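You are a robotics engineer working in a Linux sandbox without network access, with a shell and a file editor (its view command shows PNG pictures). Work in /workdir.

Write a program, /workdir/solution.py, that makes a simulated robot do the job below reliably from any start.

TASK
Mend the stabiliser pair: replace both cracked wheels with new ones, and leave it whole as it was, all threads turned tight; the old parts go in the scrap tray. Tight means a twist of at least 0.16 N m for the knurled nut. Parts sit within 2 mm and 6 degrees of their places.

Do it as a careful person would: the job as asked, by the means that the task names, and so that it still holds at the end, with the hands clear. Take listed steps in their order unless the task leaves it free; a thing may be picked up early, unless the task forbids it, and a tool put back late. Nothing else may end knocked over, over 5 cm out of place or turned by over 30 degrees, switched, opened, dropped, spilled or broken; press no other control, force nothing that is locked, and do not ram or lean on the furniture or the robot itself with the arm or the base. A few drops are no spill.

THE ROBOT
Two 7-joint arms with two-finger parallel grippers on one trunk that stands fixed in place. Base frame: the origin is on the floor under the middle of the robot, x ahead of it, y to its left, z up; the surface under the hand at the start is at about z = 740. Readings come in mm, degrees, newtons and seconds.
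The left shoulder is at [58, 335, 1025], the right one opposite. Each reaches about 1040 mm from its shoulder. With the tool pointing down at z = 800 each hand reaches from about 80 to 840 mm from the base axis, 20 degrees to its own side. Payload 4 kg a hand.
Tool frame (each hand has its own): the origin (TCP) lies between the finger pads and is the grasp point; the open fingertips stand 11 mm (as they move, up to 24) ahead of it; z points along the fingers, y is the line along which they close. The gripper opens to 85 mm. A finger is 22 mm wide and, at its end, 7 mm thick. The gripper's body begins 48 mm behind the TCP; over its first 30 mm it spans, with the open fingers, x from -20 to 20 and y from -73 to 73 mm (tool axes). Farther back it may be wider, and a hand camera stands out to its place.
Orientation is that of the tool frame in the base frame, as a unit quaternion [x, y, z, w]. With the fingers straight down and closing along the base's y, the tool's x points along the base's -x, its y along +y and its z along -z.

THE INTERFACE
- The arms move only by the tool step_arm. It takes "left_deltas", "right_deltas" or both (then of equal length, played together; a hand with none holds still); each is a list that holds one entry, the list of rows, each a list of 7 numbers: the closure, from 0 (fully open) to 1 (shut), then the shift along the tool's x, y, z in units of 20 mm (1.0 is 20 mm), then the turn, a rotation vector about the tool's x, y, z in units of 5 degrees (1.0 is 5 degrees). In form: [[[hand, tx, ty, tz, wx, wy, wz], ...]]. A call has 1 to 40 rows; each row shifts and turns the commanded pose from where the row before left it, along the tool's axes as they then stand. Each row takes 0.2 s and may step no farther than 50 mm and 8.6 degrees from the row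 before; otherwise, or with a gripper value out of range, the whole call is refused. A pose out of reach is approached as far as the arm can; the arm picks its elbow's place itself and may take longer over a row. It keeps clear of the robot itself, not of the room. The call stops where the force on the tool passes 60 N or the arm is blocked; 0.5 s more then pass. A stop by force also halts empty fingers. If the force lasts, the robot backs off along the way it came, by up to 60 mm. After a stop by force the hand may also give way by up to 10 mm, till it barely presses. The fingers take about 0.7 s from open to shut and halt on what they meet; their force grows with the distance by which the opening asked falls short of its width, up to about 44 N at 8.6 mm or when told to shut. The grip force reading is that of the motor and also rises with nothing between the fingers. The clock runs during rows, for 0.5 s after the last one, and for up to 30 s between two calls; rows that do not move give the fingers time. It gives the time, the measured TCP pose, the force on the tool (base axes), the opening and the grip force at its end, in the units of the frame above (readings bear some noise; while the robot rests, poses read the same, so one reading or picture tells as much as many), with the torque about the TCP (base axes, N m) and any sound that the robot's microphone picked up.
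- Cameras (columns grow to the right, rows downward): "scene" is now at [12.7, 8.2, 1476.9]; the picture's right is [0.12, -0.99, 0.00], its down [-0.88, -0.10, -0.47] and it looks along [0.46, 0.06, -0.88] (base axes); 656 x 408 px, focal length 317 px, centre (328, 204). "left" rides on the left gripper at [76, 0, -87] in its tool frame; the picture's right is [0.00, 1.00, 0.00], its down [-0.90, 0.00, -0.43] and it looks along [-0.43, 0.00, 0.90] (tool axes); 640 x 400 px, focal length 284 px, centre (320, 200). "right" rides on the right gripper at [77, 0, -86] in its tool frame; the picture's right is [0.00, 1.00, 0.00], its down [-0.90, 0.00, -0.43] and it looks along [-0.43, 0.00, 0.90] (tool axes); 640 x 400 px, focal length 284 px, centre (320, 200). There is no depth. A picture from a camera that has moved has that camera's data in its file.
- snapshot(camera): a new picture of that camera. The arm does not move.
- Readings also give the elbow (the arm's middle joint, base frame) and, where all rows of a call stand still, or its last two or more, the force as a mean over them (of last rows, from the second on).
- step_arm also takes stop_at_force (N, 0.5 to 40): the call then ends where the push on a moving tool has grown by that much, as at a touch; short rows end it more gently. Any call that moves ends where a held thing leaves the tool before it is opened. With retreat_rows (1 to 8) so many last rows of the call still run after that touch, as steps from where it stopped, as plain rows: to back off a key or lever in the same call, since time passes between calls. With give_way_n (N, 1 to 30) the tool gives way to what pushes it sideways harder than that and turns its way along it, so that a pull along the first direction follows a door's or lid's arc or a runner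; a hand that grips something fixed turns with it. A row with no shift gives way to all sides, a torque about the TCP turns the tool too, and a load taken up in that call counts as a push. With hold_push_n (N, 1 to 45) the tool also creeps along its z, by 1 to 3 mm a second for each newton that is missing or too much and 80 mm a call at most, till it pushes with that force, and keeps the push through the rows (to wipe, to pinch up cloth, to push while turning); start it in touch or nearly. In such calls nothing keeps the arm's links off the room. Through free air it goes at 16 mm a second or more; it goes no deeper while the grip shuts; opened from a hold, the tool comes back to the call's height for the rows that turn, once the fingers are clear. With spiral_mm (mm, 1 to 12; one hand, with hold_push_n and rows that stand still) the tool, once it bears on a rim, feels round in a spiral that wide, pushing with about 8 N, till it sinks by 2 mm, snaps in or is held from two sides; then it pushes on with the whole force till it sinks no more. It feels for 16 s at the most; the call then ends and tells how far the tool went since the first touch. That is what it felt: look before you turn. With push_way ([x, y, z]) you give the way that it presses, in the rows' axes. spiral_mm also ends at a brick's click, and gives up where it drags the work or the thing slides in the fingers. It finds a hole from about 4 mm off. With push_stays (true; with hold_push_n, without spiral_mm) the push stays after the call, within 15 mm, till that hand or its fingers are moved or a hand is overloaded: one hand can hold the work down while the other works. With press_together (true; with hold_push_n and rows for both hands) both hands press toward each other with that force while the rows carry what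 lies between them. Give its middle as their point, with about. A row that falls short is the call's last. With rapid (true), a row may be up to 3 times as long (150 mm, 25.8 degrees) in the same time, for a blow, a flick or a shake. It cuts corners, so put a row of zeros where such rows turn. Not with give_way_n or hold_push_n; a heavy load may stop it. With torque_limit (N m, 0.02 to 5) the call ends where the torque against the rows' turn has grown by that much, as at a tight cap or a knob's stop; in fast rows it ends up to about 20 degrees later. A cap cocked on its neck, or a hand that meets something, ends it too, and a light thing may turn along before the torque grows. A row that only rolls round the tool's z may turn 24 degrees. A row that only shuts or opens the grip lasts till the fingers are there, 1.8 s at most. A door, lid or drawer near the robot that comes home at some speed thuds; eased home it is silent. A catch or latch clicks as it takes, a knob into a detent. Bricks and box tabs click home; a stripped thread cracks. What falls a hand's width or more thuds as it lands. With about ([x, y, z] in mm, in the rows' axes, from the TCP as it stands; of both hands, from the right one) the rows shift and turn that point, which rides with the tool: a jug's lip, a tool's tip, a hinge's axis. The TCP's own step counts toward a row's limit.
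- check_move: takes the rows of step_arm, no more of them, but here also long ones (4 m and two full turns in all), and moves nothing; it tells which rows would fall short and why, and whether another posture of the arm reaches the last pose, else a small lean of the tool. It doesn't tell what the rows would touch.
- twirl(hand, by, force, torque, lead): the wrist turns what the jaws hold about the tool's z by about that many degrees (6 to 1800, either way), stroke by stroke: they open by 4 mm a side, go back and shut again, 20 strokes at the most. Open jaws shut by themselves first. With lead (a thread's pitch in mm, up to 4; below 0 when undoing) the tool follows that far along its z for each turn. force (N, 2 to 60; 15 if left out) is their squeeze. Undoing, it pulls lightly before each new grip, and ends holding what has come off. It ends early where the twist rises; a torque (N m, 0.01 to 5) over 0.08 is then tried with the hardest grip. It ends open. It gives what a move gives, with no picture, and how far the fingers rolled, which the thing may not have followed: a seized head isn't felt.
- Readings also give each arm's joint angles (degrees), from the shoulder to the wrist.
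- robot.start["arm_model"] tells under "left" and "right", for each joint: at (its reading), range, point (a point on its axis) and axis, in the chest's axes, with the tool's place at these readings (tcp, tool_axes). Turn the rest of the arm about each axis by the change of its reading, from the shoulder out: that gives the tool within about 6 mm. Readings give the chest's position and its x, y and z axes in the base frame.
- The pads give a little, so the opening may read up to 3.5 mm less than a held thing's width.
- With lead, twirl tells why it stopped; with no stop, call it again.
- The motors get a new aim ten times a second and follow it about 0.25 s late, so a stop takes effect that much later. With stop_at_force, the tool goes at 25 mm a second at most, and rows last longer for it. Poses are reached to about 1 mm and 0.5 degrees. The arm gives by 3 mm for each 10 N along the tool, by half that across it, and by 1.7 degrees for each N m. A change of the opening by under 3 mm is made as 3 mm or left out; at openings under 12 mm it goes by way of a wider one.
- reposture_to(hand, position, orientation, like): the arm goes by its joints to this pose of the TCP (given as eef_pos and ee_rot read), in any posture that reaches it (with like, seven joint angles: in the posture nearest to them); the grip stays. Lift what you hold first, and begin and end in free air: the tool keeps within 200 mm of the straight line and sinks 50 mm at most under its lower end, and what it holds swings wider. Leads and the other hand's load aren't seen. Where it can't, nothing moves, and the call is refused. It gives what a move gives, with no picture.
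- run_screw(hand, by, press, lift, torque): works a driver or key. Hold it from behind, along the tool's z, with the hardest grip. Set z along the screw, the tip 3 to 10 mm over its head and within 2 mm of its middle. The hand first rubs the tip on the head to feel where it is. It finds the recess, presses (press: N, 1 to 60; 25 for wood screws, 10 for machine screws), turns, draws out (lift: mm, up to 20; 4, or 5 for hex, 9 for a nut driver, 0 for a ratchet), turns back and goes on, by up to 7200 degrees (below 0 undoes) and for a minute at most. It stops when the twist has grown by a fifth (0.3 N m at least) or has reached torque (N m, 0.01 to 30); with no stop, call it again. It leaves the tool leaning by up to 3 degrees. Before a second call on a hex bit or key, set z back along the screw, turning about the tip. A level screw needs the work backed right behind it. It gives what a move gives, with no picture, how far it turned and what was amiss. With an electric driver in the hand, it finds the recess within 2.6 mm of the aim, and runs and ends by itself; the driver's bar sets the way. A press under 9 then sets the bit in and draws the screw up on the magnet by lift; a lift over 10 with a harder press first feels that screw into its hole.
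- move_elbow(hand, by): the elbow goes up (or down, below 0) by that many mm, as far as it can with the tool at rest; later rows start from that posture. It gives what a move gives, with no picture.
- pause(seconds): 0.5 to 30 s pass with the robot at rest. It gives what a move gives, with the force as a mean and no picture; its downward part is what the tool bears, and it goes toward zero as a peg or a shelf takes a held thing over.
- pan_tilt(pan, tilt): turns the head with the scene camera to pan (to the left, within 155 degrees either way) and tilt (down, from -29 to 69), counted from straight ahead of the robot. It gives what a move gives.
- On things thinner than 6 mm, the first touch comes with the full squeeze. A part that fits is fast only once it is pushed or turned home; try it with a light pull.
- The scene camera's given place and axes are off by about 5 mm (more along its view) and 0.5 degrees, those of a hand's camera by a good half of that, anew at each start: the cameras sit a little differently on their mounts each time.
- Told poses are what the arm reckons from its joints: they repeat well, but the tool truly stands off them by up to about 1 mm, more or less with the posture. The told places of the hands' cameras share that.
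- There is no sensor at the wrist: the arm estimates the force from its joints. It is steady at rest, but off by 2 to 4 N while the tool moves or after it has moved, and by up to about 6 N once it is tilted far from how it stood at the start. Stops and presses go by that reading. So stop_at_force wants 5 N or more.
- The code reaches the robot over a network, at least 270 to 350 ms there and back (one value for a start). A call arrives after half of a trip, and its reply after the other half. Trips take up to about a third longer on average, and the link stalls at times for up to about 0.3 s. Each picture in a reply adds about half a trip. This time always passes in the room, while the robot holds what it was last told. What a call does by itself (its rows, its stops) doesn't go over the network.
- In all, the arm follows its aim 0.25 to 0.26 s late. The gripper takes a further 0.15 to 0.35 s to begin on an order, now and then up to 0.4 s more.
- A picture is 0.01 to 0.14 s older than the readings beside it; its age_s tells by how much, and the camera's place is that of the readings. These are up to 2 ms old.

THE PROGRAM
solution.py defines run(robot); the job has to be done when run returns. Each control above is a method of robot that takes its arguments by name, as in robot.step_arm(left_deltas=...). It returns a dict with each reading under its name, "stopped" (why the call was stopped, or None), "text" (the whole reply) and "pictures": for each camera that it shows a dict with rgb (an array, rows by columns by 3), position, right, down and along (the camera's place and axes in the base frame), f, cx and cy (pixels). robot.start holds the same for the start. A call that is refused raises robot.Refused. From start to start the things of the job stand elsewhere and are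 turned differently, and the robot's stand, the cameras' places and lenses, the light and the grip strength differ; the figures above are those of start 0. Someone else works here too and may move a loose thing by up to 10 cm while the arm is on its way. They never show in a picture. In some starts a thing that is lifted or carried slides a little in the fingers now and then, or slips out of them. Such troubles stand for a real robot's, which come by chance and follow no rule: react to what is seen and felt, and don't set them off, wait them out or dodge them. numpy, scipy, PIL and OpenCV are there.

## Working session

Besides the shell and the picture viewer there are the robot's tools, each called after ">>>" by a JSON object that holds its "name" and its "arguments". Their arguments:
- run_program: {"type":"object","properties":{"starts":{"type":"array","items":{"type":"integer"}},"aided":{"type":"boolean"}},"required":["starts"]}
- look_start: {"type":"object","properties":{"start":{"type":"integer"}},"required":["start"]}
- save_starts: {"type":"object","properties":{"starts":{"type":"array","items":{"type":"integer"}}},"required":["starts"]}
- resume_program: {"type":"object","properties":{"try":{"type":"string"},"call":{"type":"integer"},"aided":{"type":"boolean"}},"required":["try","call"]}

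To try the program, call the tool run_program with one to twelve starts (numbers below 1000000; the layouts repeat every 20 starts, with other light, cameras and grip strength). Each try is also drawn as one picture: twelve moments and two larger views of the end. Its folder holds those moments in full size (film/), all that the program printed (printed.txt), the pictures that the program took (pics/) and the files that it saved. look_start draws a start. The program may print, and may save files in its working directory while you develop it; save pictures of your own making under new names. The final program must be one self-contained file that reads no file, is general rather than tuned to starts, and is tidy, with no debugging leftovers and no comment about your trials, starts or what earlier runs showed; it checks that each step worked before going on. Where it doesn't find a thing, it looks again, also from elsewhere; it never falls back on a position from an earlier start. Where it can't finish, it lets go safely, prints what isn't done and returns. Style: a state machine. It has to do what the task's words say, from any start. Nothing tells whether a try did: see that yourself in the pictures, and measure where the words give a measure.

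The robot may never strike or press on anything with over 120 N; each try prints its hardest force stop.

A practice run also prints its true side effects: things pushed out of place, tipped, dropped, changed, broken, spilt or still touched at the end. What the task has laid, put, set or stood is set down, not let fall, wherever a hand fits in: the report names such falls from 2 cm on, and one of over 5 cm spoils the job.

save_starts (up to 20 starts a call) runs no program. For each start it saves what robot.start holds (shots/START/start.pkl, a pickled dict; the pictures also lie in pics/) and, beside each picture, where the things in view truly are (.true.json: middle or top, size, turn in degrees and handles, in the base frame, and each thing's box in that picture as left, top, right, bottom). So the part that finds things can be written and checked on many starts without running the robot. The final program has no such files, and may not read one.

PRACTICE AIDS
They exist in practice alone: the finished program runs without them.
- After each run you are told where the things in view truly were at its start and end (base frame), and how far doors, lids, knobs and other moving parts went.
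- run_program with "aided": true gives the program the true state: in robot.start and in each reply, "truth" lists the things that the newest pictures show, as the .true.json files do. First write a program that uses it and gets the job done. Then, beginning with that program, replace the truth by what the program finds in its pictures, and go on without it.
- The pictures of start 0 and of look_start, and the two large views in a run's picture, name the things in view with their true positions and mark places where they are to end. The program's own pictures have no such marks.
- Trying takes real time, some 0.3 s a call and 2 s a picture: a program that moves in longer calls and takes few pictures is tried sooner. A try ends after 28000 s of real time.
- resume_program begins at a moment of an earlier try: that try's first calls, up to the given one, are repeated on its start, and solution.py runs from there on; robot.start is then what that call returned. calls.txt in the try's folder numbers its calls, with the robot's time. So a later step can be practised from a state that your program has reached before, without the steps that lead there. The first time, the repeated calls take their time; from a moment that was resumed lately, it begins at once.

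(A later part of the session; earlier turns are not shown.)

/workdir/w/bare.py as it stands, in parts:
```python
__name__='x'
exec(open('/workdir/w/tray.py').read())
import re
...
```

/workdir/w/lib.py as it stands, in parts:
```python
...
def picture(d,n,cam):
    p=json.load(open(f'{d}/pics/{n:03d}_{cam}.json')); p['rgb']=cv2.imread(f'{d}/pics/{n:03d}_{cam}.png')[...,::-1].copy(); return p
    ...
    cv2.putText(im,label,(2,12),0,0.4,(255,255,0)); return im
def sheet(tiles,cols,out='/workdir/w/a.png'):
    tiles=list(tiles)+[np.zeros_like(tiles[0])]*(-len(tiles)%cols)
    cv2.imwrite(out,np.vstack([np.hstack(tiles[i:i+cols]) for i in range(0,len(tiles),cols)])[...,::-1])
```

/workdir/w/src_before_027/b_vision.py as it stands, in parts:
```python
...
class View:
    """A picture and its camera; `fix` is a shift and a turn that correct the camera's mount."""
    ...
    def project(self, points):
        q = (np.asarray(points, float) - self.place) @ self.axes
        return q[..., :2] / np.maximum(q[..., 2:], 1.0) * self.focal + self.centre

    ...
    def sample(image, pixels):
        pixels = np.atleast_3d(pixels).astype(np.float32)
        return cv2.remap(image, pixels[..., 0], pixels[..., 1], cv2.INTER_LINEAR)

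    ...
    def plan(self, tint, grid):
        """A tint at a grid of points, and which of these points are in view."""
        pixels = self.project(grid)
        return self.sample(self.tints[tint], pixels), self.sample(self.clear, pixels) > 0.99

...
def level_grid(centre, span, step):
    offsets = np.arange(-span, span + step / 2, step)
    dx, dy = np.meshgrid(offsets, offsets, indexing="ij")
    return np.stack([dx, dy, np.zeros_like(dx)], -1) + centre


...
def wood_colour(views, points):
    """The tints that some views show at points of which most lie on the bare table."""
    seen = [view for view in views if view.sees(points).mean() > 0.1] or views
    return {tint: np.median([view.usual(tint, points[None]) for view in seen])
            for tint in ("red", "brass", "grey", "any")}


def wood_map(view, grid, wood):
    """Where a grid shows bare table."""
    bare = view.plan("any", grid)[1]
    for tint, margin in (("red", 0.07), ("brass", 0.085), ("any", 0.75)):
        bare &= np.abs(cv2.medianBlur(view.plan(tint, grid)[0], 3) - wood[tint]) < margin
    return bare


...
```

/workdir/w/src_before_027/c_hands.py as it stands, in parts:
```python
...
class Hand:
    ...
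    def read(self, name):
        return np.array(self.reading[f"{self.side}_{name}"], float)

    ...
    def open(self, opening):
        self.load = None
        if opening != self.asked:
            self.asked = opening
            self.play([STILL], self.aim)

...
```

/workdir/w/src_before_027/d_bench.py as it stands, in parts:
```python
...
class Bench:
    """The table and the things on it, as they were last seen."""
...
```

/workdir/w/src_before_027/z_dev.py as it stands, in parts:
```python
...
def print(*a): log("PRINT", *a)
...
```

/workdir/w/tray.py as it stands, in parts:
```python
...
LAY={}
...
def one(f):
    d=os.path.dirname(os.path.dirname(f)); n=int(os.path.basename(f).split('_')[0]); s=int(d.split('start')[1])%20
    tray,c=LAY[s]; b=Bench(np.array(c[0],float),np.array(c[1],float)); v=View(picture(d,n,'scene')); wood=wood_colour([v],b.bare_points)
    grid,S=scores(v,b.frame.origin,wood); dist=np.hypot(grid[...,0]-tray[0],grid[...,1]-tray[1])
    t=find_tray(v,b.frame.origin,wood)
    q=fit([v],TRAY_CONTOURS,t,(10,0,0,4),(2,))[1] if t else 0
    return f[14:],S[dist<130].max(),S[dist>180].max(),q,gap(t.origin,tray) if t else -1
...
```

View /workdir/runs/028_start101/film.png

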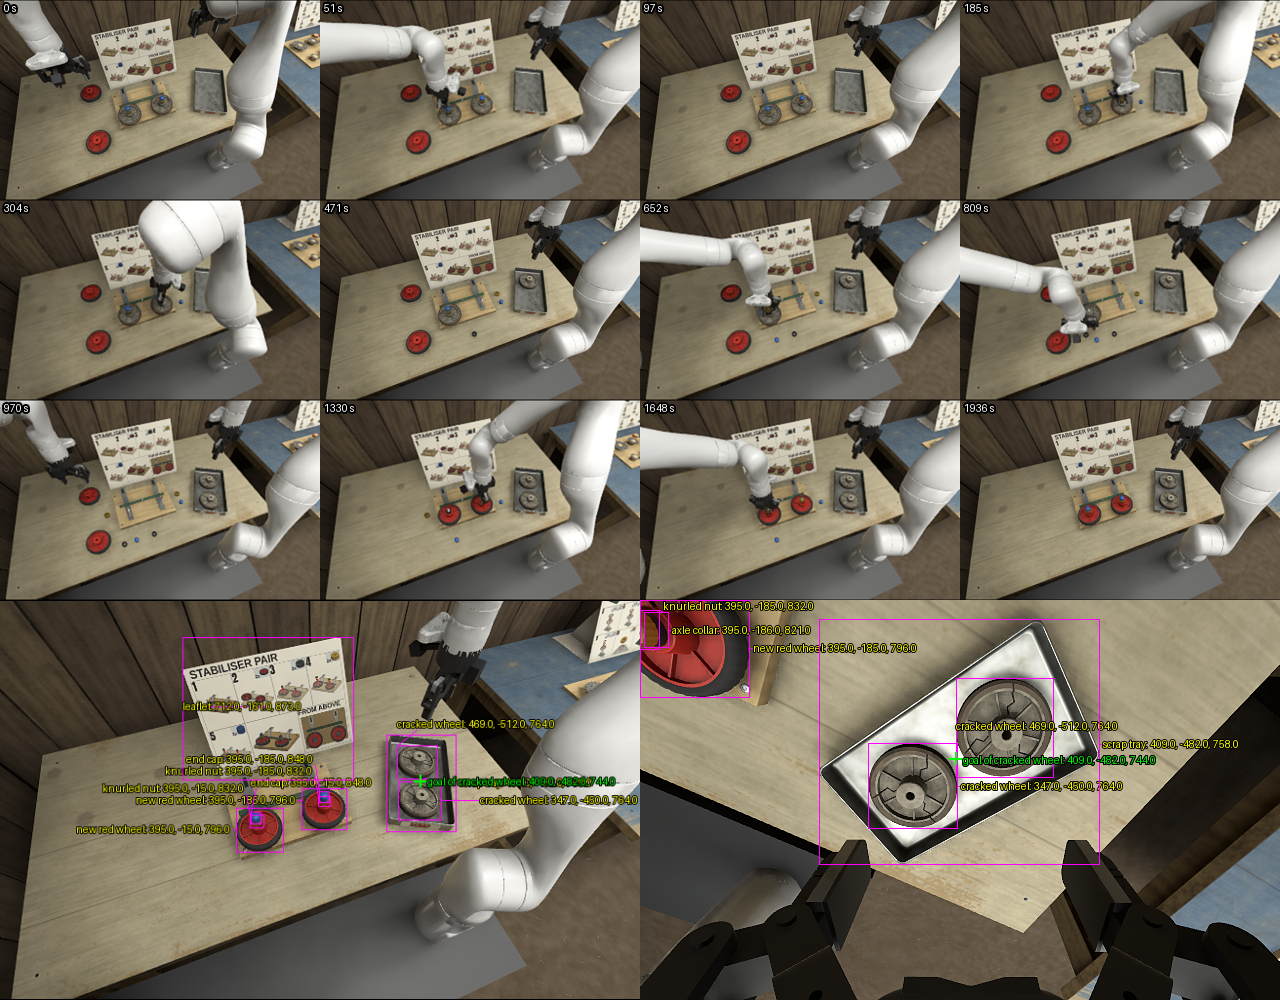

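```bash
cd /workdir && ls runs/028_start101 runs/028_start101/film && head -5 runs/028_start101/calls.txt | cut -c1-300 && grep -n -i -E "left the tool|slip|thud" runs/028_start101/calls.txt | cut -c1-260 | head -20; wc -l runs/028_start101/calls.txt
```

```text
runs/028_start101:
calls.txt
film
film.png
pics
printed.txt
solution.py

runs/028_start101/film:
00_0s.png
01_51s.png
02_97s.png
03_185s.png
04_304s.png
05_471s.png
06_652s.png
07_809s.png
08_970s.png
09_1330s.png
10_1648s.png
11_1936s.png
1 4.5 s step_arm
2 5.9 s reposture_to
3 12.0 s step_arm
4 14.4 s reposture_to
5 15.8 s pan_tilt
833 runs/028_start101/calls.txt
```

>>> {"name": "run_program", "arguments": {"starts": [104,105,106,107,108,109,111,118,125,129,131,134], "aided": false}}

```text
start 104: the program ran to its end; ended at 233 s after 148 calls; force stops 0; side effects: none; picture: runs/029_start104/film.png
truly, at the start (base frame, mm): new red wheel middle [294.0, 215.0, 760.0], turned -111.0 degrees; axle collar middle [395.0, -15.0, 821.0], turned -90.0 degrees; new red wheel middle [513.0, 178.0, 760.0], turned 160.0 degrees; axle collar middle [395.0, -185.0, 821.0], turned -90.0 degrees; knurled nut middle [395.0, -15.0, 832.0], turned -90.0 degrees; end cap middle [395.0, -15.0, 848.0], turned -90.0 degrees; knurled nut middle [395.0, -185.0, 832.0], turned -90.0 degrees; end cap middle [395.0, -185.0, 848.0], turned -90.0 degrees; cracked wheel middle [395.0, -15.0, 796.0], turned -90.0 degrees; cracked wheel middle [395.0, -185.0, 796.0], turned -90.0 degrees; scrap tray top [481.0, -461.0, 744.0], turned -62.0 degrees; leaflet middle [742.0, -60.0, 873.0], turned -91.0 degrees; scrap tray middle [481.0, -461.0, 758.0], turned -62.0 degrees
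truly, at the end (base frame, mm): new red wheel middle [294.0, 215.0, 760.0], turned -111.0 degrees; axle collar middle [395.0, -15.0, 821.0], turned -90.0 degrees; new red wheel middle [513.0, 178.0, 760.0], turned 160.0 degrees; axle collar middle [395.0, -185.0, 821.0], turned -90.0 degrees; knurled nut middle [395.0, -15.0, 832.0], turned -90.0 degrees; end cap middle [395.0, -15.0, 848.0], turned -90.0 degrees; knurled nut middle [395.0, -185.0, 832.0], turned -90.0 degrees; end cap middle [395.0, -185.0, 848.0], turned -90.0 degrees; cracked wheel middle [395.0, -15.0, 796.0], turned -90.0 degrees; cracked wheel middle [395.0, -185.0, 796.0], turned -90.0 degrees; scrap tray top [481.0, -461.0, 744.0], turned -62.0 degrees; scrap tray middle [481.0, -461.0, 758.0], turned -62.0 degrees
Locate: the tray is not in view.
Locate: the tray is not in view.
Locate: the tray is not in view.
Locate: the tray is not in view.
Locate: the tray is not in view.
Locate: the tray is not in view.
Locate: the tray is not in view.
Locate: the tray is not in view.
Locate: the tray is not in view.
Locate: the tray is not in view.
Not done: take off the end cap of the right axle.
Not done: take off the knurled nut of the right axle.
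Not done: take off the axle collar of the right axle.
Not done: scrap the cracked wheel of the right axle.
Not done: take off the end cap of the left axle.
Not done: take off the knurled nut of the left axle.
Not done: take off the axle collar of the left axle.
Not done: scrap the cracked wheel of the left axle.
Not done: fit the new wheel of the right axle.
Not done: fit the new wheel of the left axle.
Not done: fit the axle collar of the right axle.
Not done: fit the axle collar of the left axle.
Not done: fit the knurled nut of the right axle.
Not done: fit the knurled nut of the left axle.
Not done: fit the end cap of the right axle.
Not done: fit the end cap of the left axle.

start 105: the program ran to its end; ended at 1638 s after 752 calls; force stops 0; side effects: none; picture: runs/029_start105/film.png
truly, at the start (base frame, mm): new red wheel middle [338.0, 433.0, 760.0], turned -124.0 degrees; axle collar middle [395.0, 135.0, 821.0], turned -90.0 degrees; new red wheel middle [566.0, 384.0, 760.0], turned -22.0 degrees; axle collar middle [395.0, -35.0, 821.0], turned -90.0 degrees; knurled nut middle [395.0, 135.0, 832.0], turned -90.0 degrees; end cap middle [395.0, 135.0, 848.0], turned -90.0 degrees; knurled nut middle [395.0, -35.0, 832.0], turned -90.0 degrees; end cap middle [395.0, -35.0, 848.0], turned -90.0 degrees; cracked wheel middle [395.0, 135.0, 796.0], turned -90.0 degrees; cracked wheel middle [395.0, -35.0, 796.0], turned -90.0 degrees; scrap tray top [511.0, -324.0, 744.0], turned -77.0 degrees; leaflet middle [738.0, 46.0, 873.0], turned -79.0 degrees; scrap tray middle [511.0, -324.0, 758.0], turned -77.0 degrees
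truly, at the end (base frame, mm): new red wheel middle [395.0, 135.0, 796.0], turned -171.0 degrees; axle collar middle [396.0, 135.0, 821.0], turned -91.0 degrees; new red wheel middle [395.0, -35.0, 796.0], turned -76.0 degrees; knurled nut middle [395.0, 135.0, 832.0], turned -121.0 degrees; end cap middle [395.0, 135.0, 848.0], turned -84.0 degrees; knurled nut middle [395.0, -35.0, 832.0], turned -7.0 degrees; end cap middle [395.0, -35.0, 848.0], turned -80.0 degrees; cracked wheel middle [442.0, -337.0, 764.0], turned -141.0 degrees; cracked wheel middle [573.0, -307.0, 764.0], turned -127.0 degrees; scrap tray top [511.0, -324.0, 744.0], turned -77.0 degrees; scrap tray middle [511.0, -324.0, 758.0], turned -77.0 degrees

start 106: the program ran to its end; ended at 1590 s after 717 calls; force stops 0; side effects: none; picture: runs/029_start106/film.png
truly, at the start (base frame, mm): new red wheel middle [284.0, 321.0, 760.0], turned 142.0 degrees; axle collar middle [395.0, 135.0, 821.0], turned -90.0 degrees; new red wheel middle [462.0, 353.0, 760.0], turned -63.0 degrees; axle collar middle [395.0, -35.0, 821.0], turned -90.0 degrees; knurled nut middle [395.0, 135.0, 832.0], turned -90.0 degrees; end cap middle [395.0, 135.0, 848.0], turned -90.0 degrees; knurled nut middle [395.0, -35.0, 832.0], turned -90.0 degrees; end cap middle [395.0, -35.0, 848.0], turned -90.0 degrees; cracked wheel middle [395.0, 135.0, 796.0], turned -90.0 degrees; cracked wheel middle [395.0, -35.0, 796.0], turned -90.0 degrees; scrap tray top [479.0, -274.0, 744.0], turned -80.0 degrees; scrap tray middle [479.0, -274.0, 758.0], turned -80.0 degrees
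truly, at the end (base frame, mm): new red wheel middle [395.0, 135.0, 796.0], turned 122.0 degrees; axle collar middle [394.0, 135.0, 821.0], turned -90.0 degrees; new red wheel middle [395.0, -35.0, 796.0], turned -119.0 degrees; knurled nut middle [395.0, 135.0, 832.0], turned -121.0 degrees; end cap middle [395.0, 135.0, 848.0], turned 35.0 degrees; knurled nut middle [395.0, -35.0, 832.0], turned 4.0 degrees; end cap middle [395.0, -35.0, 848.0], turned -81.0 degrees; cracked wheel middle [414.0, -276.0, 764.0], turned -132.0 degrees; cracked wheel middle [547.0, -253.0, 764.0], turned -121.0 degrees; scrap tray top [479.0, -274.0, 744.0], turned -80.0 degrees; scrap tray middle [479.0, -274.0, 758.0], turned -80.0 degrees

start 107: the program ran to its end; ended at 1599 s after 737 calls; force stops 0; side effects: none; picture: runs/029_start107/film.png
truly, at the start (base frame, mm): new red wheel middle [345.0, 356.0, 760.0], turned 124.0 degrees; axle collar middle [445.0, 85.0, 821.0], turned -90.0 degrees; new red wheel middle [564.0, 382.0, 760.0], turned -75.0 degrees; axle collar middle [445.0, -85.0, 821.0], turned -90.0 degrees; knurled nut middle [445.0, 85.0, 832.0], turned -90.0 degrees; end cap middle [445.0, 85.0, 848.0], turned -90.0 degrees; knurled nut middle [445.0, -85.0, 832.0], turned -90.0 degrees; end cap middle [445.0, -85.0, 848.0], turned -90.0 degrees; cracked wheel middle [445.0, 85.0, 796.0], turned -90.0 degrees; cracked wheel middle [445.0, -85.0, 796.0], turned -90.0 degrees; scrap tray top [418.0, -379.0, 744.0], turned -90.0 degrees; scrap tray middle [418.0, -379.0, 758.0], turned -90.0 degrees; leaflet middle [776.0, 2.0, 873.0], turned -106.0 degrees
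truly, at the end (base frame, mm): new red wheel middle [445.0, 85.0, 796.0], turned 86.0 degrees; axle collar middle [446.0, 85.0, 821.0], turned -89.0 degrees; new red wheel middle [445.0, -85.0, 796.0], turned -130.0 degrees; knurled nut middle [445.0, 85.0, 832.0], turned -138.0 degrees; end cap middle [445.0, 85.0, 848.0], turned -151.0 degrees; knurled nut middle [445.0, -85.0, 832.0], turned 20.0 degrees; end cap middle [445.0, -85.0, 848.0], turned -29.0 degrees; cracked wheel middle [349.0, -377.0, 764.0], turned -149.0 degrees; cracked wheel middle [483.0, -377.0, 764.0], turned -126.0 degrees; scrap tray top [418.0, -379.0, 744.0], turned -90.0 degrees; scrap tray middle [418.0, -379.0, 758.0], turned -90.0 degrees

start 108: the program ran to its end; ended at 1627 s after 745 calls; force stops 0; side effects: none; picture: runs/029_start108/film.png
truly, at the start (base frame, mm): new red wheel middle [357.0, 337.0, 760.0], turned -128.0 degrees; axle collar middle [445.0, 85.0, 821.0], turned -90.0 degrees; new red wheel middle [550.0, 288.0, 760.0], turned -169.0 degrees; axle collar middle [445.0, -85.0, 821.0], turned -90.0 degrees; knurled nut middle [445.0, 85.0, 832.0], turned -90.0 degrees; end cap middle [445.0, 85.0, 848.0], turned -90.0 degrees; knurled nut middle [445.0, -85.0, 832.0], turned -90.0 degrees; end cap middle [445.0, -85.0, 848.0], turned -90.0 degrees; cracked wheel middle [445.0, 85.0, 796.0], turned -90.0 degrees; cracked wheel middle [445.0, -85.0, 796.0], turned -90.0 degrees; scrap tray top [429.0, -381.0, 744.0], turned -84.0 degrees
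truly, at the end (base frame, mm): new red wheel middle [445.0, 85.0, 796.0], turned -159.0 degrees; new red wheel middle [445.0, -85.0, 796.0], turned 152.0 degrees; knurled nut middle [445.0, 85.0, 832.0], turned -121.0 degrees; end cap middle [445.0, 85.0, 848.0], turned -120.0 degrees; knurled nut middle [445.0, -85.0, 832.0], turned 5.0 degrees; end cap middle [445.0, -85.0, 848.0], turned -91.0 degrees; cracked wheel middle [364.0, -391.0, 764.0], turned -153.0 degrees; cracked wheel middle [497.0, -376.0, 764.0], turned -126.0 degrees; scrap tray top [429.0, -381.0, 744.0], turned -84.0 degrees; scrap tray middle [429.0, -381.0, 758.0], turned -84.0 degrees
Grip: the fingers missed the end cap.

start 109: the program ran to its end; ended at 1722 s after 762 calls; force stops 0; side effects: none; picture: runs/029_start109/film.png
truly, at the start (base frame, mm): new red wheel middle [502.0, 398.0, 760.0], turned 91.0 degrees; axle collar middle [595.0, 85.0, 821.0], turned -90.0 degrees; new red wheel middle [701.0, 314.0, 760.0], turned 113.0 degrees; axle collar middle [595.0, -85.0, 821.0], turned -90.0 degrees; knurled nut middle [595.0, 85.0, 832.0], turned -90.0 degrees; end cap middle [595.0, 85.0, 848.0], turned -90.0 degrees; knurled nut middle [595.0, -85.0, 832.0], turned -90.0 degrees; end cap middle [595.0, -85.0, 848.0], turned -90.0 degrees; cracked wheel middle [595.0, 85.0, 796.0], turned -90.0 degrees; cracked wheel middle [595.0, -85.0, 796.0], turned -90.0 degrees; scrap tray top [582.0, -329.0, 744.0], turned -75.0 degrees; scrap tray middle [582.0, -329.0, 758.0], turned -75.0 degrees
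truly, at the end (base frame, mm): new red wheel middle [595.0, 85.0, 796.0], turned 53.0 degrees; axle collar middle [595.0, 85.0, 821.0], turned -89.0 degrees; new red wheel middle [595.0, -86.0, 796.0], turned 76.0 degrees; knurled nut middle [595.0, 85.0, 832.0], turned -139.0 degrees; end cap middle [595.0, 85.0, 848.0], turned -78.0 degrees; knurled nut middle [595.0, -85.0, 832.0], turned -1.0 degrees; end cap middle [595.0, -85.0, 848.0], turned -89.0 degrees; cracked wheel middle [523.0, -344.0, 764.0], turned -132.0 degrees; cracked wheel middle [653.0, -309.0, 764.0], turned -108.0 degrees; scrap tray top [582.0, -329.0, 744.0], turned -75.0 degrees; scrap tray middle [582.0, -329.0, 758.0], turned -75.0 degrees
Slide_on: the axle collar slipped out of the fingers.

start 111: the program ran to its end; ended at 1725 s after 777 calls; force stops 0; side effects: none; picture: runs/029_start111/film.png
truly, at the start (base frame, mm): new red wheel middle [340.0, 282.0, 760.0], turned 149.0 degrees; axle collar middle [395.0, 35.0, 821.0], turned -90.0 degrees; new red wheel middle [687.0, 209.0, 760.0], turned 8.0 degrees; axle collar middle [395.0, -135.0, 821.0], turned -90.0 degrees; knurled nut middle [395.0, 35.0, 832.0], turned -90.0 degrees; end cap middle [395.0, 35.0, 848.0], turned -90.0 degrees; knurled nut middle [395.0, -135.0, 832.0], turned -90.0 degrees; end cap middle [395.0, -135.0, 848.0], turned -90.0 degrees; cracked wheel middle [395.0, 35.0, 796.0], turned -90.0 degrees; cracked wheel middle [395.0, -135.0, 796.0], turned -90.0 degrees; scrap tray top [383.0, -343.0, 744.0], turned -80.0 degrees; leaflet middle [698.0, -131.0, 873.0], turned -91.0 degrees; scrap tray middle [383.0, -343.0, 758.0], turned -80.0 degrees
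truly, at the end (base frame, mm): new red wheel middle [395.0, 35.0, 796.0], turned 122.0 degrees; axle collar middle [395.0, 35.0, 821.0], turned -97.0 degrees; new red wheel middle [395.0, -135.0, 796.0], turned -24.0 degrees; knurled nut middle [395.0, 35.0, 832.0], turned -170.0 degrees; end cap middle [395.0, 35.0, 848.0], turned -100.0 degrees; knurled nut middle [395.0, -135.0, 832.0], turned 13.0 degrees; end cap middle [395.0, -135.0, 848.0], turned -93.0 degrees; cracked wheel middle [324.0, -357.0, 764.0], turned -146.0 degrees; cracked wheel middle [454.0, -333.0, 764.0], turned -120.0 degrees; scrap tray top [383.0, -343.0, 744.0], turned -80.0 degrees; scrap tray middle [383.0, -343.0, 758.0], turned -80.0 degrees

start 118: the program ran to its end; ended at 1668 s after 745 calls; force stops 0; side effects: none; picture: runs/029_start118/film.png
truly, at the start (base frame, mm): new red wheel middle [450.0, 331.0, 760.0], turned -80.0 degrees; axle collar middle [395.0, 35.0, 821.0], turned -90.0 degrees; new red wheel middle [547.0, 173.0, 760.0], turned -160.0 degrees; axle collar middle [395.0, -135.0, 821.0], turned -90.0 degrees; knurled nut middle [395.0, 35.0, 832.0], turned -90.0 degrees; end cap middle [395.0, 35.0, 848.0], turned -90.0 degrees; knurled nut middle [395.0, -135.0, 832.0], turned -90.0 degrees; end cap middle [395.0, -135.0, 848.0], turned -90.0 degrees; cracked wheel middle [395.0, 35.0, 796.0], turned -90.0 degrees; cracked wheel middle [395.0, -135.0, 796.0], turned -90.0 degrees; scrap tray top [459.0, -374.0, 744.0], turned -63.0 degrees; scrap tray middle [459.0, -374.0, 758.0], turned -63.0 degrees; leaflet middle [767.0, 90.0, 873.0], turned -88.0 degrees
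truly, at the end (base frame, mm): new red wheel middle [395.0, 35.0, 796.0], turned -123.0 degrees; axle collar middle [396.0, 35.0, 821.0], turned -95.0 degrees; new red wheel middle [395.0, -135.0, 796.0], turned 159.0 degrees; knurled nut middle [395.0, 35.0, 832.0], turned -137.0 degrees; end cap middle [395.0, 35.0, 848.0], turned 93.0 degrees; knurled nut middle [395.0, -135.0, 832.0], turned -49.0 degrees; end cap middle [395.0, -135.0, 848.0], turned -95.0 degrees; cracked wheel middle [400.0, -405.0, 764.0], turned -152.0 degrees; cracked wheel middle [519.0, -342.0, 764.0], turned -122.0 degrees; scrap tray top [459.0, -374.0, 744.0], turned -63.0 degrees; scrap tray middle [459.0, -374.0, 758.0], turned -63.0 degrees
Grip: the fingers missed the knurled nut.

start 125: the program ran to its end; ended at 1548 s after 685 calls; force stops 0; side effects: none; picture: runs/029_start125/film.png
truly, at the start (base frame, mm): new red wheel middle [338.0, 433.0, 760.0], turned -124.0 degrees; axle collar middle [395.0, 135.0, 821.0], turned -90.0 degrees; new red wheel middle [566.0, 384.0, 760.0], turned -22.0 degrees; axle collar middle [395.0, -35.0, 821.0], turned -90.0 degrees; knurled nut middle [395.0, 135.0, 832.0], turned -90.0 degrees; end cap middle [395.0, 135.0, 848.0], turned -90.0 degrees; knurled nut middle [395.0, -35.0, 832.0], turned -90.0 degrees; end cap middle [395.0, -35.0, 848.0], turned -90.0 degrees; cracked wheel middle [395.0, 135.0, 796.0], turned -90.0 degrees; cracked wheel middle [395.0, -35.0, 796.0], turned -90.0 degrees; scrap tray top [511.0, -324.0, 744.0], turned -77.0 degrees; leaflet middle [738.0, 46.0, 873.0], turned -79.0 degrees; scrap tray middle [511.0, -324.0, 758.0], turned -77.0 degrees
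truly, at the end (base frame, mm): new red wheel middle [395.0, 134.0, 796.0], turned -179.0 degrees; axle collar middle [395.0, 135.0, 821.0], turned -91.0 degrees; new red wheel middle [395.0, -35.0, 796.0], turned -80.0 degrees; knurled nut middle [395.0, 135.0, 832.0], turned -120.0 degrees; end cap middle [395.0, 135.0, 848.0], turned -84.0 degrees; knurled nut middle [395.0, -35.0, 832.0], turned 11.0 degrees; end cap middle [395.0, -35.0, 848.0], turned -80.0 degrees; cracked wheel middle [449.0, -336.0, 764.0], turned -141.0 degrees; cracked wheel middle [579.0, -306.0, 764.0], turned -127.0 degrees; scrap tray top [511.0, -324.0, 744.0], turned -77.0 degrees; scrap tray middle [511.0, -324.0, 758.0], turned -77.0 degrees

start 129: the program ran to its end; ended at 1603 s after 694 calls; force stops 0; side effects: none; picture: runs/029_start129/film.png
truly, at the start (base frame, mm): new red wheel middle [502.0, 398.0, 760.0], turned 91.0 degrees; axle collar middle [595.0, 85.0, 821.0], turned -90.0 degrees; new red wheel middle [701.0, 314.0, 760.0], turned 113.0 degrees; axle collar middle [595.0, -85.0, 821.0], turned -90.0 degrees; knurled nut middle [595.0, 85.0, 832.0], turned -90.0 degrees; end cap middle [595.0, 85.0, 848.0], turned -90.0 degrees; knurled nut middle [595.0, -85.0, 832.0], turned -90.0 degrees; end cap middle [595.0, -85.0, 848.0], turned -90.0 degrees; cracked wheel middle [595.0, 85.0, 796.0], turned -90.0 degrees; cracked wheel middle [595.0, -85.0, 796.0], turned -90.0 degrees; scrap tray top [582.0, -329.0, 744.0], turned -75.0 degrees
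truly, at the end (base frame, mm): new red wheel middle [595.0, 84.0, 796.0], turned 53.0 degrees; axle collar middle [595.0, 84.0, 821.0], turned -89.0 degrees; new red wheel middle [595.0, -86.0, 796.0], turned 73.0 degrees; knurled nut middle [595.0, 85.0, 832.0], turned -165.0 degrees; end cap middle [595.0, 85.0, 848.0], turned -89.0 degrees; knurled nut middle [595.0, -85.0, 832.0], turned 6.0 degrees; end cap middle [595.0, -85.0, 848.0], turned 89.0 degrees; cracked wheel middle [521.0, -349.0, 764.0], turned -133.0 degrees; cracked wheel middle [650.0, -311.0, 764.0], turned -108.0 degrees; scrap tray top [582.0, -329.0, 744.0], turned -75.0 degrees; scrap tray middle [582.0, -329.0, 758.0], turned -75.0 degrees
Grip: the fingers missed the new wheel.

start 131: the program ran to its end; ended at 1665 s after 776 calls; force stops 0; side effects: none; picture: runs/029_start131/film.png
truly, at the start (base frame, mm): new red wheel middle [340.0, 282.0, 760.0], turned 149.0 degrees; axle collar middle [395.0, 35.0, 821.0], turned -90.0 degrees; new red wheel middle [687.0, 209.0, 760.0], turned 8.0 degrees; axle collar middle [395.0, -135.0, 821.0], turned -90.0 degrees; knurled nut middle [395.0, 35.0, 832.0], turned -90.0 degrees; end cap middle [395.0, 35.0, 848.0], turned -90.0 degrees; knurled nut middle [395.0, -135.0, 832.0], turned -90.0 degrees; end cap middle [395.0, -135.0, 848.0], turned -90.0 degrees; cracked wheel middle [395.0, 35.0, 796.0], turned -90.0 degrees; cracked wheel middle [395.0, -135.0, 796.0], turned -90.0 degrees; scrap tray top [383.0, -343.0, 744.0], turned -80.0 degrees; scrap tray middle [383.0, -343.0, 758.0], turned -80.0 degrees; leaflet middle [698.0, -132.0, 873.0], turned -91.0 degrees
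truly, at the end (base frame, mm): new red wheel middle [395.0, 35.0, 796.0], turned 119.0 degrees; axle collar middle [395.0, 34.0, 821.0], turned -97.0 degrees; new red wheel middle [395.0, -136.0, 796.0], turned -29.0 degrees; knurled nut middle [395.0, 35.0, 832.0], turned -82.0 degrees; end cap middle [395.0, 35.0, 848.0], turned -99.0 degrees; knurled nut middle [395.0, -135.0, 832.0], turned 9.0 degrees; end cap middle [395.0, -135.0, 848.0], turned -92.0 degrees; cracked wheel middle [318.0, -354.0, 764.0], turned -145.0 degrees; cracked wheel middle [449.0, -329.0, 764.0], turned -120.0 degrees; scrap tray top [383.0, -343.0, 744.0], turned -80.0 degrees; scrap tray middle [383.0, -343.0, 758.0], turned -80.0 degrees

start 134: the program ran to its end; ended at 1695 s after 750 calls; force stops 0; side effects: none; picture: runs/029_start134/film.png
truly, at the start (base frame, mm): new red wheel middle [303.0, 385.0, 760.0], turned 142.0 degrees; axle collar middle [395.0, 185.0, 821.0], turned -90.0 degrees; new red wheel middle [485.0, 429.0, 760.0], turned -106.0 degrees; knurled nut middle [395.0, 185.0, 832.0], turned -90.0 degrees; end cap middle [395.0, 185.0, 848.0], turned -90.0 degrees; knurled nut middle [395.0, 15.0, 832.0], turned -90.0 degrees; end cap middle [395.0, 15.0, 848.0], turned -90.0 degrees; cracked wheel middle [395.0, 185.0, 796.0], turned -90.0 degrees; cracked wheel middle [395.0, 15.0, 796.0], turned -90.0 degrees; scrap tray top [447.0, -250.0, 744.0], turned -104.0 degrees; scrap tray middle [447.0, -250.0, 758.0], turned -104.0 degrees; leaflet middle [718.0, 222.0, 873.0], turned -89.0 degrees
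truly, at the end (base frame, mm): new red wheel middle [395.0, 184.0, 796.0], turned 107.0 degrees; axle collar middle [396.0, 185.0, 821.0], turned -90.0 degrees; new red wheel middle [395.0, 15.0, 796.0], turned -83.0 degrees; knurled nut middle [395.0, 185.0, 832.0], turned -139.0 degrees; end cap middle [395.0, 185.0, 848.0], turned -94.0 degrees; knurled nut middle [395.0, 15.0, 832.0], turned 15.0 degrees; end cap middle [395.0, 15.0, 848.0], turned -95.0 degrees; cracked wheel middle [383.0, -232.0, 764.0], turned -133.0 degrees; cracked wheel middle [513.0, -264.0, 764.0], turned -131.0 degrees; scrap tray top [447.0, -250.0, 744.0], turned -104.0 degrees; scrap tray middle [447.0, -250.0, 758.0], turned -104.0 degrees; leaflet middle [718.0, 222.0, 873.0], turned -89.0 degrees
Grip: the fingers missed the new wheel.
```

```bash
cd /workdir && ls runs/029_start104/pics | grep png | head -40 | tr '\n' ' '; cat w/tray.py
```

```text
000_left.png 000_right.png 000_scene.png 008_scene.png 012_left.png 014_left.png 017_left.png 019_left.png 022_left.png 024_left.png 037_right.png 040_right.png 042_right.png 045_right.png 047_right.png 049_right.png 063_scene.png 065_scene.png 067_scene.png 069_scene.png 071_scene.png 074_scene.png 076_scene.png 078_scene.png 080_scene.png 082_scene.png 084_scene.png 086_scene.png 088_scene.png 090_scene.png 092_scene.png 094_scene.png 096_scene.png 098_scene.png 100_scene.png 102_scene.png 104_scene.png 106_scene.png 108_scene.png 110_scene.png exec(open('/workdir/w/lib.py').read())
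from multiprocessing import Pool
LAY={}
for k in range(20):
    t=json.load(open(glob.glob(f'/workdir/shots/{k}/pics/*scene.true.json')[0])); t=t['things'] if isinstance(t,dict) else t
    tr=[x for x in t if x['name']=='scrap tray' and 'centre' in x]; c=sorted([x['centre'] for x in t if x['name']=='end cap'],key=lambda c:c[1])
    LAY[k]=(tr[0]['centre'] if tr else [511,-324,758],c)
def scores(view,centre,wood):
    step=5.0
    grid = level_grid(centre + UP * TRAY_RIM, 750, step)
    image, seen = view.plan("grey", grid)
    grey = np.clip((image - wood["grey"]) / 0.3, 0, 1) * seen
    bare=wood_map(view, grid, wood); table = np.maximum(bare, seen - grey); grey=grey-bare/2
    offsets = level_grid(np.zeros(3), 210, step); S=[]
    def mean(values, mask): return cv2.filter2D(values.astype(np.float32), -1, (mask / mask.sum()).astype(np.float32),borderType=cv2.BORDER_CONSTANT)
    for yaw in range(-90, 90, 4):
        beyond = outside_box(offsets @ turn_about("z", yaw), 0, TRAY_HALF)
        S.append(mean(grey, beyond < 0) + mean(table, (beyond > 5) & (beyond < 30)))
    return grid,np.max(S,0)
def one(f):
    d=os.path.dirname(os.path.dirname(f)); n=int(os.path.basename(f).split('_')[0]); s=int(d.split('start')[1])%20
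    tray,c=LAY[s]; b=Bench(np.array(c[0],float),np.array(c[1],float)); v=View(picture(d,n,'scene')); wood=wood_colour([v],b.bare_points)
    grid,S=scores(v,b.frame.origin,wood); dist=np.hypot(grid[...,0]-tray[0],grid[...,1]-tray[1])
    t=find_tray(v,b.frame.origin,wood)
    q=fit([v],TRAY_CONTOURS,t,(10,0,0,4),(2,))[1] if t else 0
    return f[14:],S[dist<130].max(),S[dist>180].max(),q,gap(t.origin,tray) if t else -1
if __name__=='__main__':
    fs=[f for f in sorted(sum((glob.glob(f'/workdir/runs/{a}*/pics/*_scene.png') for a in sys.argv[1:]),[])) if '/000_' not in f]
    R=Pool(os.cpu_count()).map(one,fs); X=np.array([r[1:] for r in R]); print(len(R))
    for i,nm in enumerate('true false q err'.split()): print(nm,np.percentile(X[:,i],[0,2,10,50,90,98,100]))
    for r in sorted(R,key=lambda r:r[1])[:4]+sorted(R,key=lambda r:-r[2])[:3]+sorted(R,key=lambda r:r[3])[:4]: print(r[0],np.array(r[1:]))
    print('bad',[(r[0][:20],round(r[-1])) for r in R if not 0<=r[-1]<30][:30])
```

```bash
cd /workdir && cat > w/t.py <<'EOF'
import sys; sys.argv=['x']
src=open('/workdir/w/tray.py').read().split("if __name__")[0]; exec(src)
d='/workdir/runs/029_start104'; ims=[]
tray,c=LAY[4]; b=Bench(np.array(c[0],float),np.array(c[1],float))
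for n in (65,67,69,71):
    print(one(f'{d}/pics/{n:03d}_scene.png')); ims.append(picture(d,n,'scene')['rgb'])
v=View(picture(d,65,'scene')); wood=wood_colour([v],b.bare_points); print(wood)
grid=level_grid(np.array([481,-461,776.]),300,1.5)
image,seen=v.plan('grey',grid); grey=np.clip((image-wood['grey'])/0.3,0,1)*seen; bare=wood_map(v,grid,wood)
g=lambda a: np.repeat((a[::-1,::-1]*255).astype(np.uint8)[...,None],3,2)
rgb=np.dstack([v.sample(v.rgb[...,k].astype(np.float32),v.project(grid)) for k in range(3)])[::-1,::-1].astype(np.uint8)
row=np.hstack([rgb,g(grey),g(bare*1.0)]); row=cv2.resize(row,(1312,437))
cv2.imwrite('/workdir/w/a.png',np.vstack([np.hstack(ims[:2]),np.hstack(ims[2:]),row])[...,::-1])
EOF
python w/t.py
```

```text
('029_start104/pics/065_scene.png', np.float32(1.5663979), np.float32(1.5083584), 0, -1)
('029_start104/pics/067_scene.png', np.float32(1.5735099), np.float32(1.4864466), 0, -1)
('029_start104/pics/069_scene.png', np.float32(1.5502491), np.float32(1.5183498), 0, -1)
('029_start104/pics/071_scene.png', np.float32(1.5463848), np.float32(1.4754717), 0, -1)
{'red': np.float32(0.00031178165), 'brass': np.float32(0.15003192), 'grey': np.float32(-3.0895777), 'any': np.float32(5.5705585)}
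```

View /workdir/w/a.png

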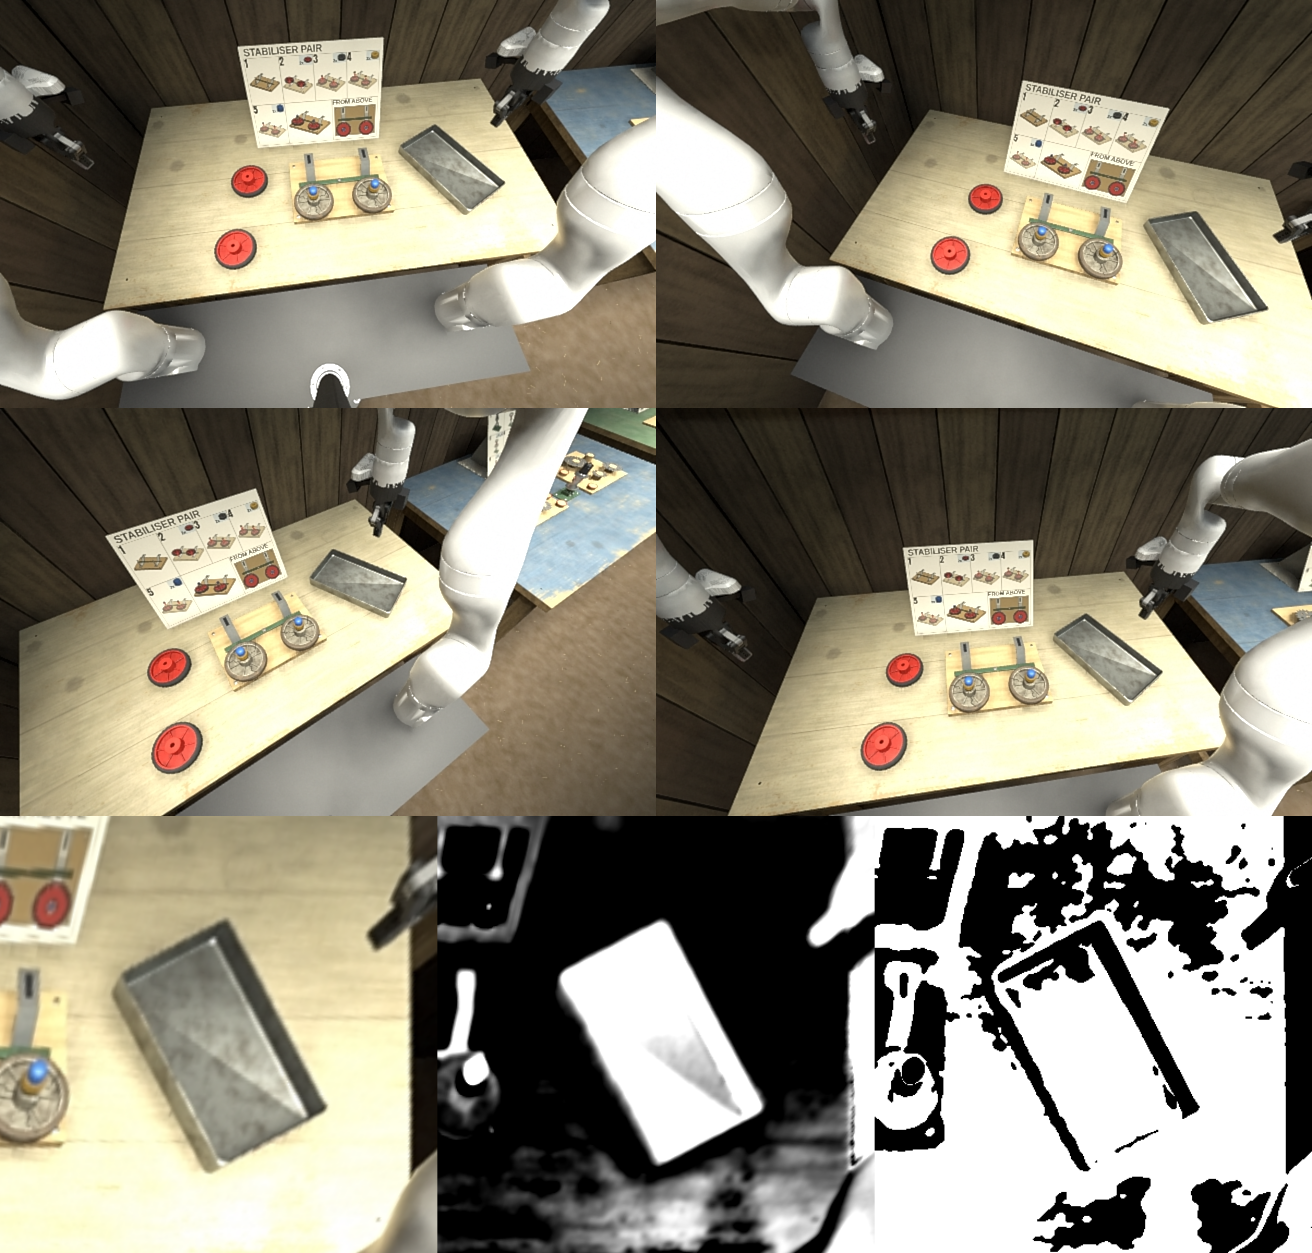

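>>> {"name": "save_starts", "arguments": {"starts": [200,201,202,203,204,205,206,207,208,209,210,211,212,213,214,215,216,217,218,219]}}

```text
shots/200: start.pkl, pics/000_scene.true.json, pics/000_right.true.json, pics/000_left.true.json
shots/201: start.pkl, pics/000_scene.true.json, pics/000_right.true.json, pics/000_left.true.json
shots/202: start.pkl, pics/000_scene.true.json, pics/000_right.true.json, pics/000_left.true.json
shots/203: start.pkl, pics/000_scene.true.json, pics/000_right.true.json, pics/000_left.true.json
shots/204: start.pkl, pics/000_scene.true.json, pics/000_right.true.json, pics/000_left.true.json
shots/205: start.pkl, pics/000_scene.true.json, pics/000_right.true.json, pics/000_left.true.json
shots/206: start.pkl, pics/000_scene.true.json, pics/000_right.true.json, pics/000_left.true.json
shots/207: start.pkl, pics/000_scene.true.json, pics/000_right.true.json, pics/000_left.true.json
shots/208: start.pkl, pics/000_scene.true.json, pics/000_right.true.json, pics/000_left.true.json
shots/209: start.pkl, pics/000_scene.true.json, pics/000_right.true.json, pics/000_left.true.json
shots/210: start.pkl, pics/000_scene.true.json, pics/000_right.true.json, pics/000_left.true.json
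shots/211: start.pkl, pics/000_scene.true.json, pics/000_right.true.json, pics/000_left.true.json
shots/212: start.pkl, pics/000_scene.true.json, pics/000_right.true.json, pics/000_left.true.json
shots/213: start.pkl, pics/000_scene.true.json, pics/000_right.true.json, pics/000_left.true.json
shots/214: start.pkl, pics/000_scene.true.json, pics/000_right.true.json, pics/000_left.true.json
shots/215: start.pkl, pics/000_scene.true.json, pics/000_right.true.json, pics/000_left.true.json
shots/216: start.pkl, pics/000_scene.true.json, pics/000_right.true.json, pics/000_left.true.json
shots/217: start.pkl, pics/000_scene.true.json, pics/000_right.true.json, pics/000_left.true.json
shots/218: start.pkl, pics/000_scene.true.json, pics/000_right.true.json, pics/000_left.true.json
shots/219: start.pkl, pics/000_scene.true.json, pics/000_right.true.json, pics/000_left.true.json
```

```bash
cd /workdir && nproc && df -h . | tail -1 && ls runs/*/pics/*_scene.png | grep -v /000_ | wc -l && ls -d runs/* | sed 's/_start.*//' | uniq -c | tr '\n' ' '; cat w/leaf.py
```

```text
2
/dev/vda        252G  5.9G   76G   8% /
1042
      1 runs/002       1 runs/003       1 runs/004       1 runs/005       1 runs/006       1 runs/007       1 runs/008       1 runs/009       2 runs/010       6 runs/011       6 runs/012       8 runs/013       1 runs/014       6 runs/015       8 runs/016       2 runs/017       6 runs/018      12 runs/019      12 runs/020       1 runs/021       1 runs/022       1 runs/023      12 runs/024      10 runs/025       8 runs/026       3 runs/027      12 runs/028      12 runs/029 exec(open('/workdir/w/lib.py').read())
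import inspect
src=open('/workdir/src/b_vision.py').read(); src=src[src.index('def find_leaflet'):src.index('def finger_tips')].replace('return pose','return pose,best'); exec(src)
from multiprocessing import Pool
L=pickle.load(open('/workdir/w/leaflets.pkl','rb'))
LAY={}
for k in range(20):
    t=json.load(open(glob.glob(f'/workdir/shots/{k}/pics/*scene.true.json')[0])); t=t['things'] if isinstance(t,dict) else t
    LAY[k]=sorted([x['centre'] for x in t if x['name']=='end cap'],key=lambda c:c[1])
def one(f):
    d=os.path.dirname(os.path.dirname(f)); n=int(os.path.basename(f).split('_')[0]); s=int(d.split('start')[1])%20
    c=LAY[s]; b=Bench(np.array(c[0],float),np.array(c[1],float)); v=View(picture(d,n,'scene'))
    t0=time.process_time(); p,sc=find_leaflet(v,b.frame); t0=time.process_time()-t0; T=Pose.upright(at_height(L[s][0],740),L[s][1]+90)
    return (f[14:],*T.local(p.origin)[:2],heading(p.axes[:,0])-L[s][1]-90,t0,sc)
if __name__=='__main__':
    fs=[]
    for a in sys.argv[1:]:
        for d in sorted(glob.glob(f'/workdir/runs/{a}*')):
            x=sorted(glob.glob(d+'/pics/*_scene.png'))
            if len(x)>3: fs+=x[1:4]
    R=Pool(os.cpu_count()).map(one,fs); X=np.array([r[1:] for r in R]); print(len(R))
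    for i,nm in enumerate('dx dy yaw time score'.split()): print(nm,np.percentile(X[:,i],[0,2,10,50,90,98,100]))
    for r in sorted(R,key=lambda r:-np.hypot(r[1],r[2]))[:8]+sorted(R,key=lambda r:r[-1])[:4]: print(r[0],np.array(r[1:]))
```

>>> {"name": "save_starts", "arguments": {"starts": [220,221,222,223,224,225,226,227,228,229,230,231,232,233,234,235,236,237,238,239]}}

```text
shots/220: start.pkl, pics/000_scene.true.json, pics/000_right.true.json, pics/000_left.true.json
shots/221: start.pkl, pics/000_scene.true.json, pics/000_right.true.json, pics/000_left.true.json
shots/222: start.pkl, pics/000_scene.true.json, pics/000_right.true.json, pics/000_left.true.json
shots/223: start.pkl, pics/000_scene.true.json, pics/000_right.true.json, pics/000_left.true.json
shots/224: start.pkl, pics/000_scene.true.json, pics/000_right.true.json, pics/000_left.true.json
shots/225: start.pkl, pics/000_scene.true.json, pics/000_right.true.json, pics/000_left.true.json
shots/226: start.pkl, pics/000_scene.true.json, pics/000_right.true.json, pics/000_left.true.json
shots/227: start.pkl, pics/000_scene.true.json, pics/000_right.true.json, pics/000_left.true.json
shots/228: start.pkl, pics/000_scene.true.json, pics/000_right.true.json, pics/000_left.true.json
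shots/229: start.pkl, pics/000_scene.true.json, pics/000_right.true.json, pics/000_left.true.json
shots/230: start.pkl, pics/000_scene.true.json, pics/000_right.true.json, pics/000_left.true.json
shots/231: start.pkl, pics/000_scene.true.json, pics/000_right.true.json, pics/000_left.true.json
shots/232: start.pkl, pics/000_scene.true.json, pics/000_right.true.json, pics/000_left.true.json
shots/233: start.pkl, pics/000_scene.true.json, pics/000_right.true.json, pics/000_left.true.json
shots/234: start.pkl, pics/000_scene.true.json, pics/000_right.true.json, pics/000_left.true.json
shots/235: start.pkl, pics/000_scene.true.json, pics/000_right.true.json, pics/000_left.true.json
shots/236: start.pkl, pics/000_scene.true.json, pics/000_right.true.json, pics/000_left.true.json
shots/237: start.pkl, pics/000_scene.true.json, pics/000_right.true.json, pics/000_left.true.json
shots/238: start.pkl, pics/000_scene.true.json, pics/000_right.true.json, pics/000_left.true.json
shots/239: start.pkl, pics/000_scene.true.json, pics/000_right.true.json, pics/000_left.true.json
```

>>> {"name": "save_starts", "arguments": {"starts": [240,241,242,243,244,245,246,247,248,249,250,251,252,253,254,255,256,257,258,259]}}

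```text
shots/240: start.pkl, pics/000_scene.true.json, pics/000_right.true.json, pics/000_left.true.json
shots/241: start.pkl, pics/000_scene.true.json, pics/000_right.true.json, pics/000_left.true.json
shots/242: start.pkl, pics/000_scene.true.json, pics/000_right.true.json, pics/000_left.true.json
shots/243: start.pkl, pics/000_scene.true.json, pics/000_right.true.json, pics/000_left.true.json
shots/244: start.pkl, pics/000_scene.true.json, pics/000_right.true.json, pics/000_left.true.json
shots/245: start.pkl, pics/000_scene.true.json, pics/000_right.true.json, pics/000_left.true.json
shots/246: start.pkl, pics/000_scene.true.json, pics/000_right.true.json, pics/000_left.true.json
shots/247: start.pkl, pics/000_scene.true.json, pics/000_right.true.json, pics/000_left.true.json
shots/248: start.pkl, pics/000_scene.true.json, pics/000_right.true.json, pics/000_left.true.json
shots/249: start.pkl, pics/000_scene.true.json, pics/000_right.true.json, pics/000_left.true.json
shots/250: start.pkl, pics/000_scene.true.json, pics/000_right.true.json, pics/000_left.true.json
shots/251: start.pkl, pics/000_scene.true.json, pics/000_right.true.json, pics/000_left.true.json
shots/252: start.pkl, pics/000_scene.true.json, pics/000_right.true.json, pics/000_left.true.json
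shots/253: start.pkl, pics/000_scene.true.json, pics/000_right.true.json, pics/000_left.true.json
shots/254: start.pkl, pics/000_scene.true.json, pics/000_right.true.json, pics/000_left.true.json
shots/255: start.pkl, pics/000_scene.true.json, pics/000_right.true.json, pics/000_left.true.json
shots/256: start.pkl, pics/000_scene.true.json, pics/000_right.true.json, pics/000_left.true.json
shots/257: start.pkl, pics/000_scene.true.json, pics/000_right.true.json, pics/000_left.true.json
shots/258: start.pkl, pics/000_scene.true.json, pics/000_right.true.json, pics/000_left.true.json
shots/259: start.pkl, pics/000_scene.true.json, pics/000_right.true.json, pics/000_left.true.json
```

>>> {"name": "save_starts", "arguments": {"starts": [260,261,262,263,264,265,266,267,268,269,270,271,272,273,274,275,276,277,278,279]}}

```text
shots/260: start.pkl, pics/000_scene.true.json, pics/000_right.true.json, pics/000_left.true.json
shots/261: start.pkl, pics/000_scene.true.json, pics/000_right.true.json, pics/000_left.true.json
shots/262: start.pkl, pics/000_scene.true.json, pics/000_right.true.json, pics/000_left.true.json
shots/263: start.pkl, pics/000_scene.true.json, pics/000_right.true.json, pics/000_left.true.json
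shots/264: start.pkl, pics/000_scene.true.json, pics/000_right.true.json, pics/000_left.true.json
shots/265: start.pkl, pics/000_scene.true.json, pics/000_right.true.json, pics/000_left.true.json
shots/266: start.pkl, pics/000_scene.true.json, pics/000_right.true.json, pics/000_left.true.json
shots/267: start.pkl, pics/000_scene.true.json, pics/000_right.true.json, pics/000_left.true.json
shots/268: start.pkl, pics/000_scene.true.json, pics/000_right.true.json, pics/000_left.true.json
shots/269: start.pkl, pics/000_scene.true.json, pics/000_right.true.json, pics/000_left.true.json
shots/270: start.pkl, pics/000_scene.true.json, pics/000_right.true.json, pics/000_left.true.json
shots/271: start.pkl, pics/000_scene.true.json, pics/000_right.true.json, pics/000_left.true.json
shots/272: start.pkl, pics/000_scene.true.json, pics/000_right.true.json, pics/000_left.true.json
shots/273: start.pkl, pics/000_scene.true.json, pics/000_right.true.json, pics/000_left.true.json
shots/274: start.pkl, pics/000_scene.true.json, pics/000_right.true.json, pics/000_left.true.json
shots/275: start.pkl, pics/000_scene.true.json, pics/000_right.true.json, pics/000_left.true.json
shots/276: start.pkl, pics/000_scene.true.json, pics/000_right.true.json, pics/000_left.true.json
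shots/277: start.pkl, pics/000_scene.true.json, pics/000_right.true.json, pics/000_left.true.json
shots/278: start.pkl, pics/000_scene.true.json, pics/000_right.true.json, pics/000_left.true.json
shots/279: start.pkl, pics/000_scene.true.json, pics/000_right.true.json, pics/000_left.true.json
```

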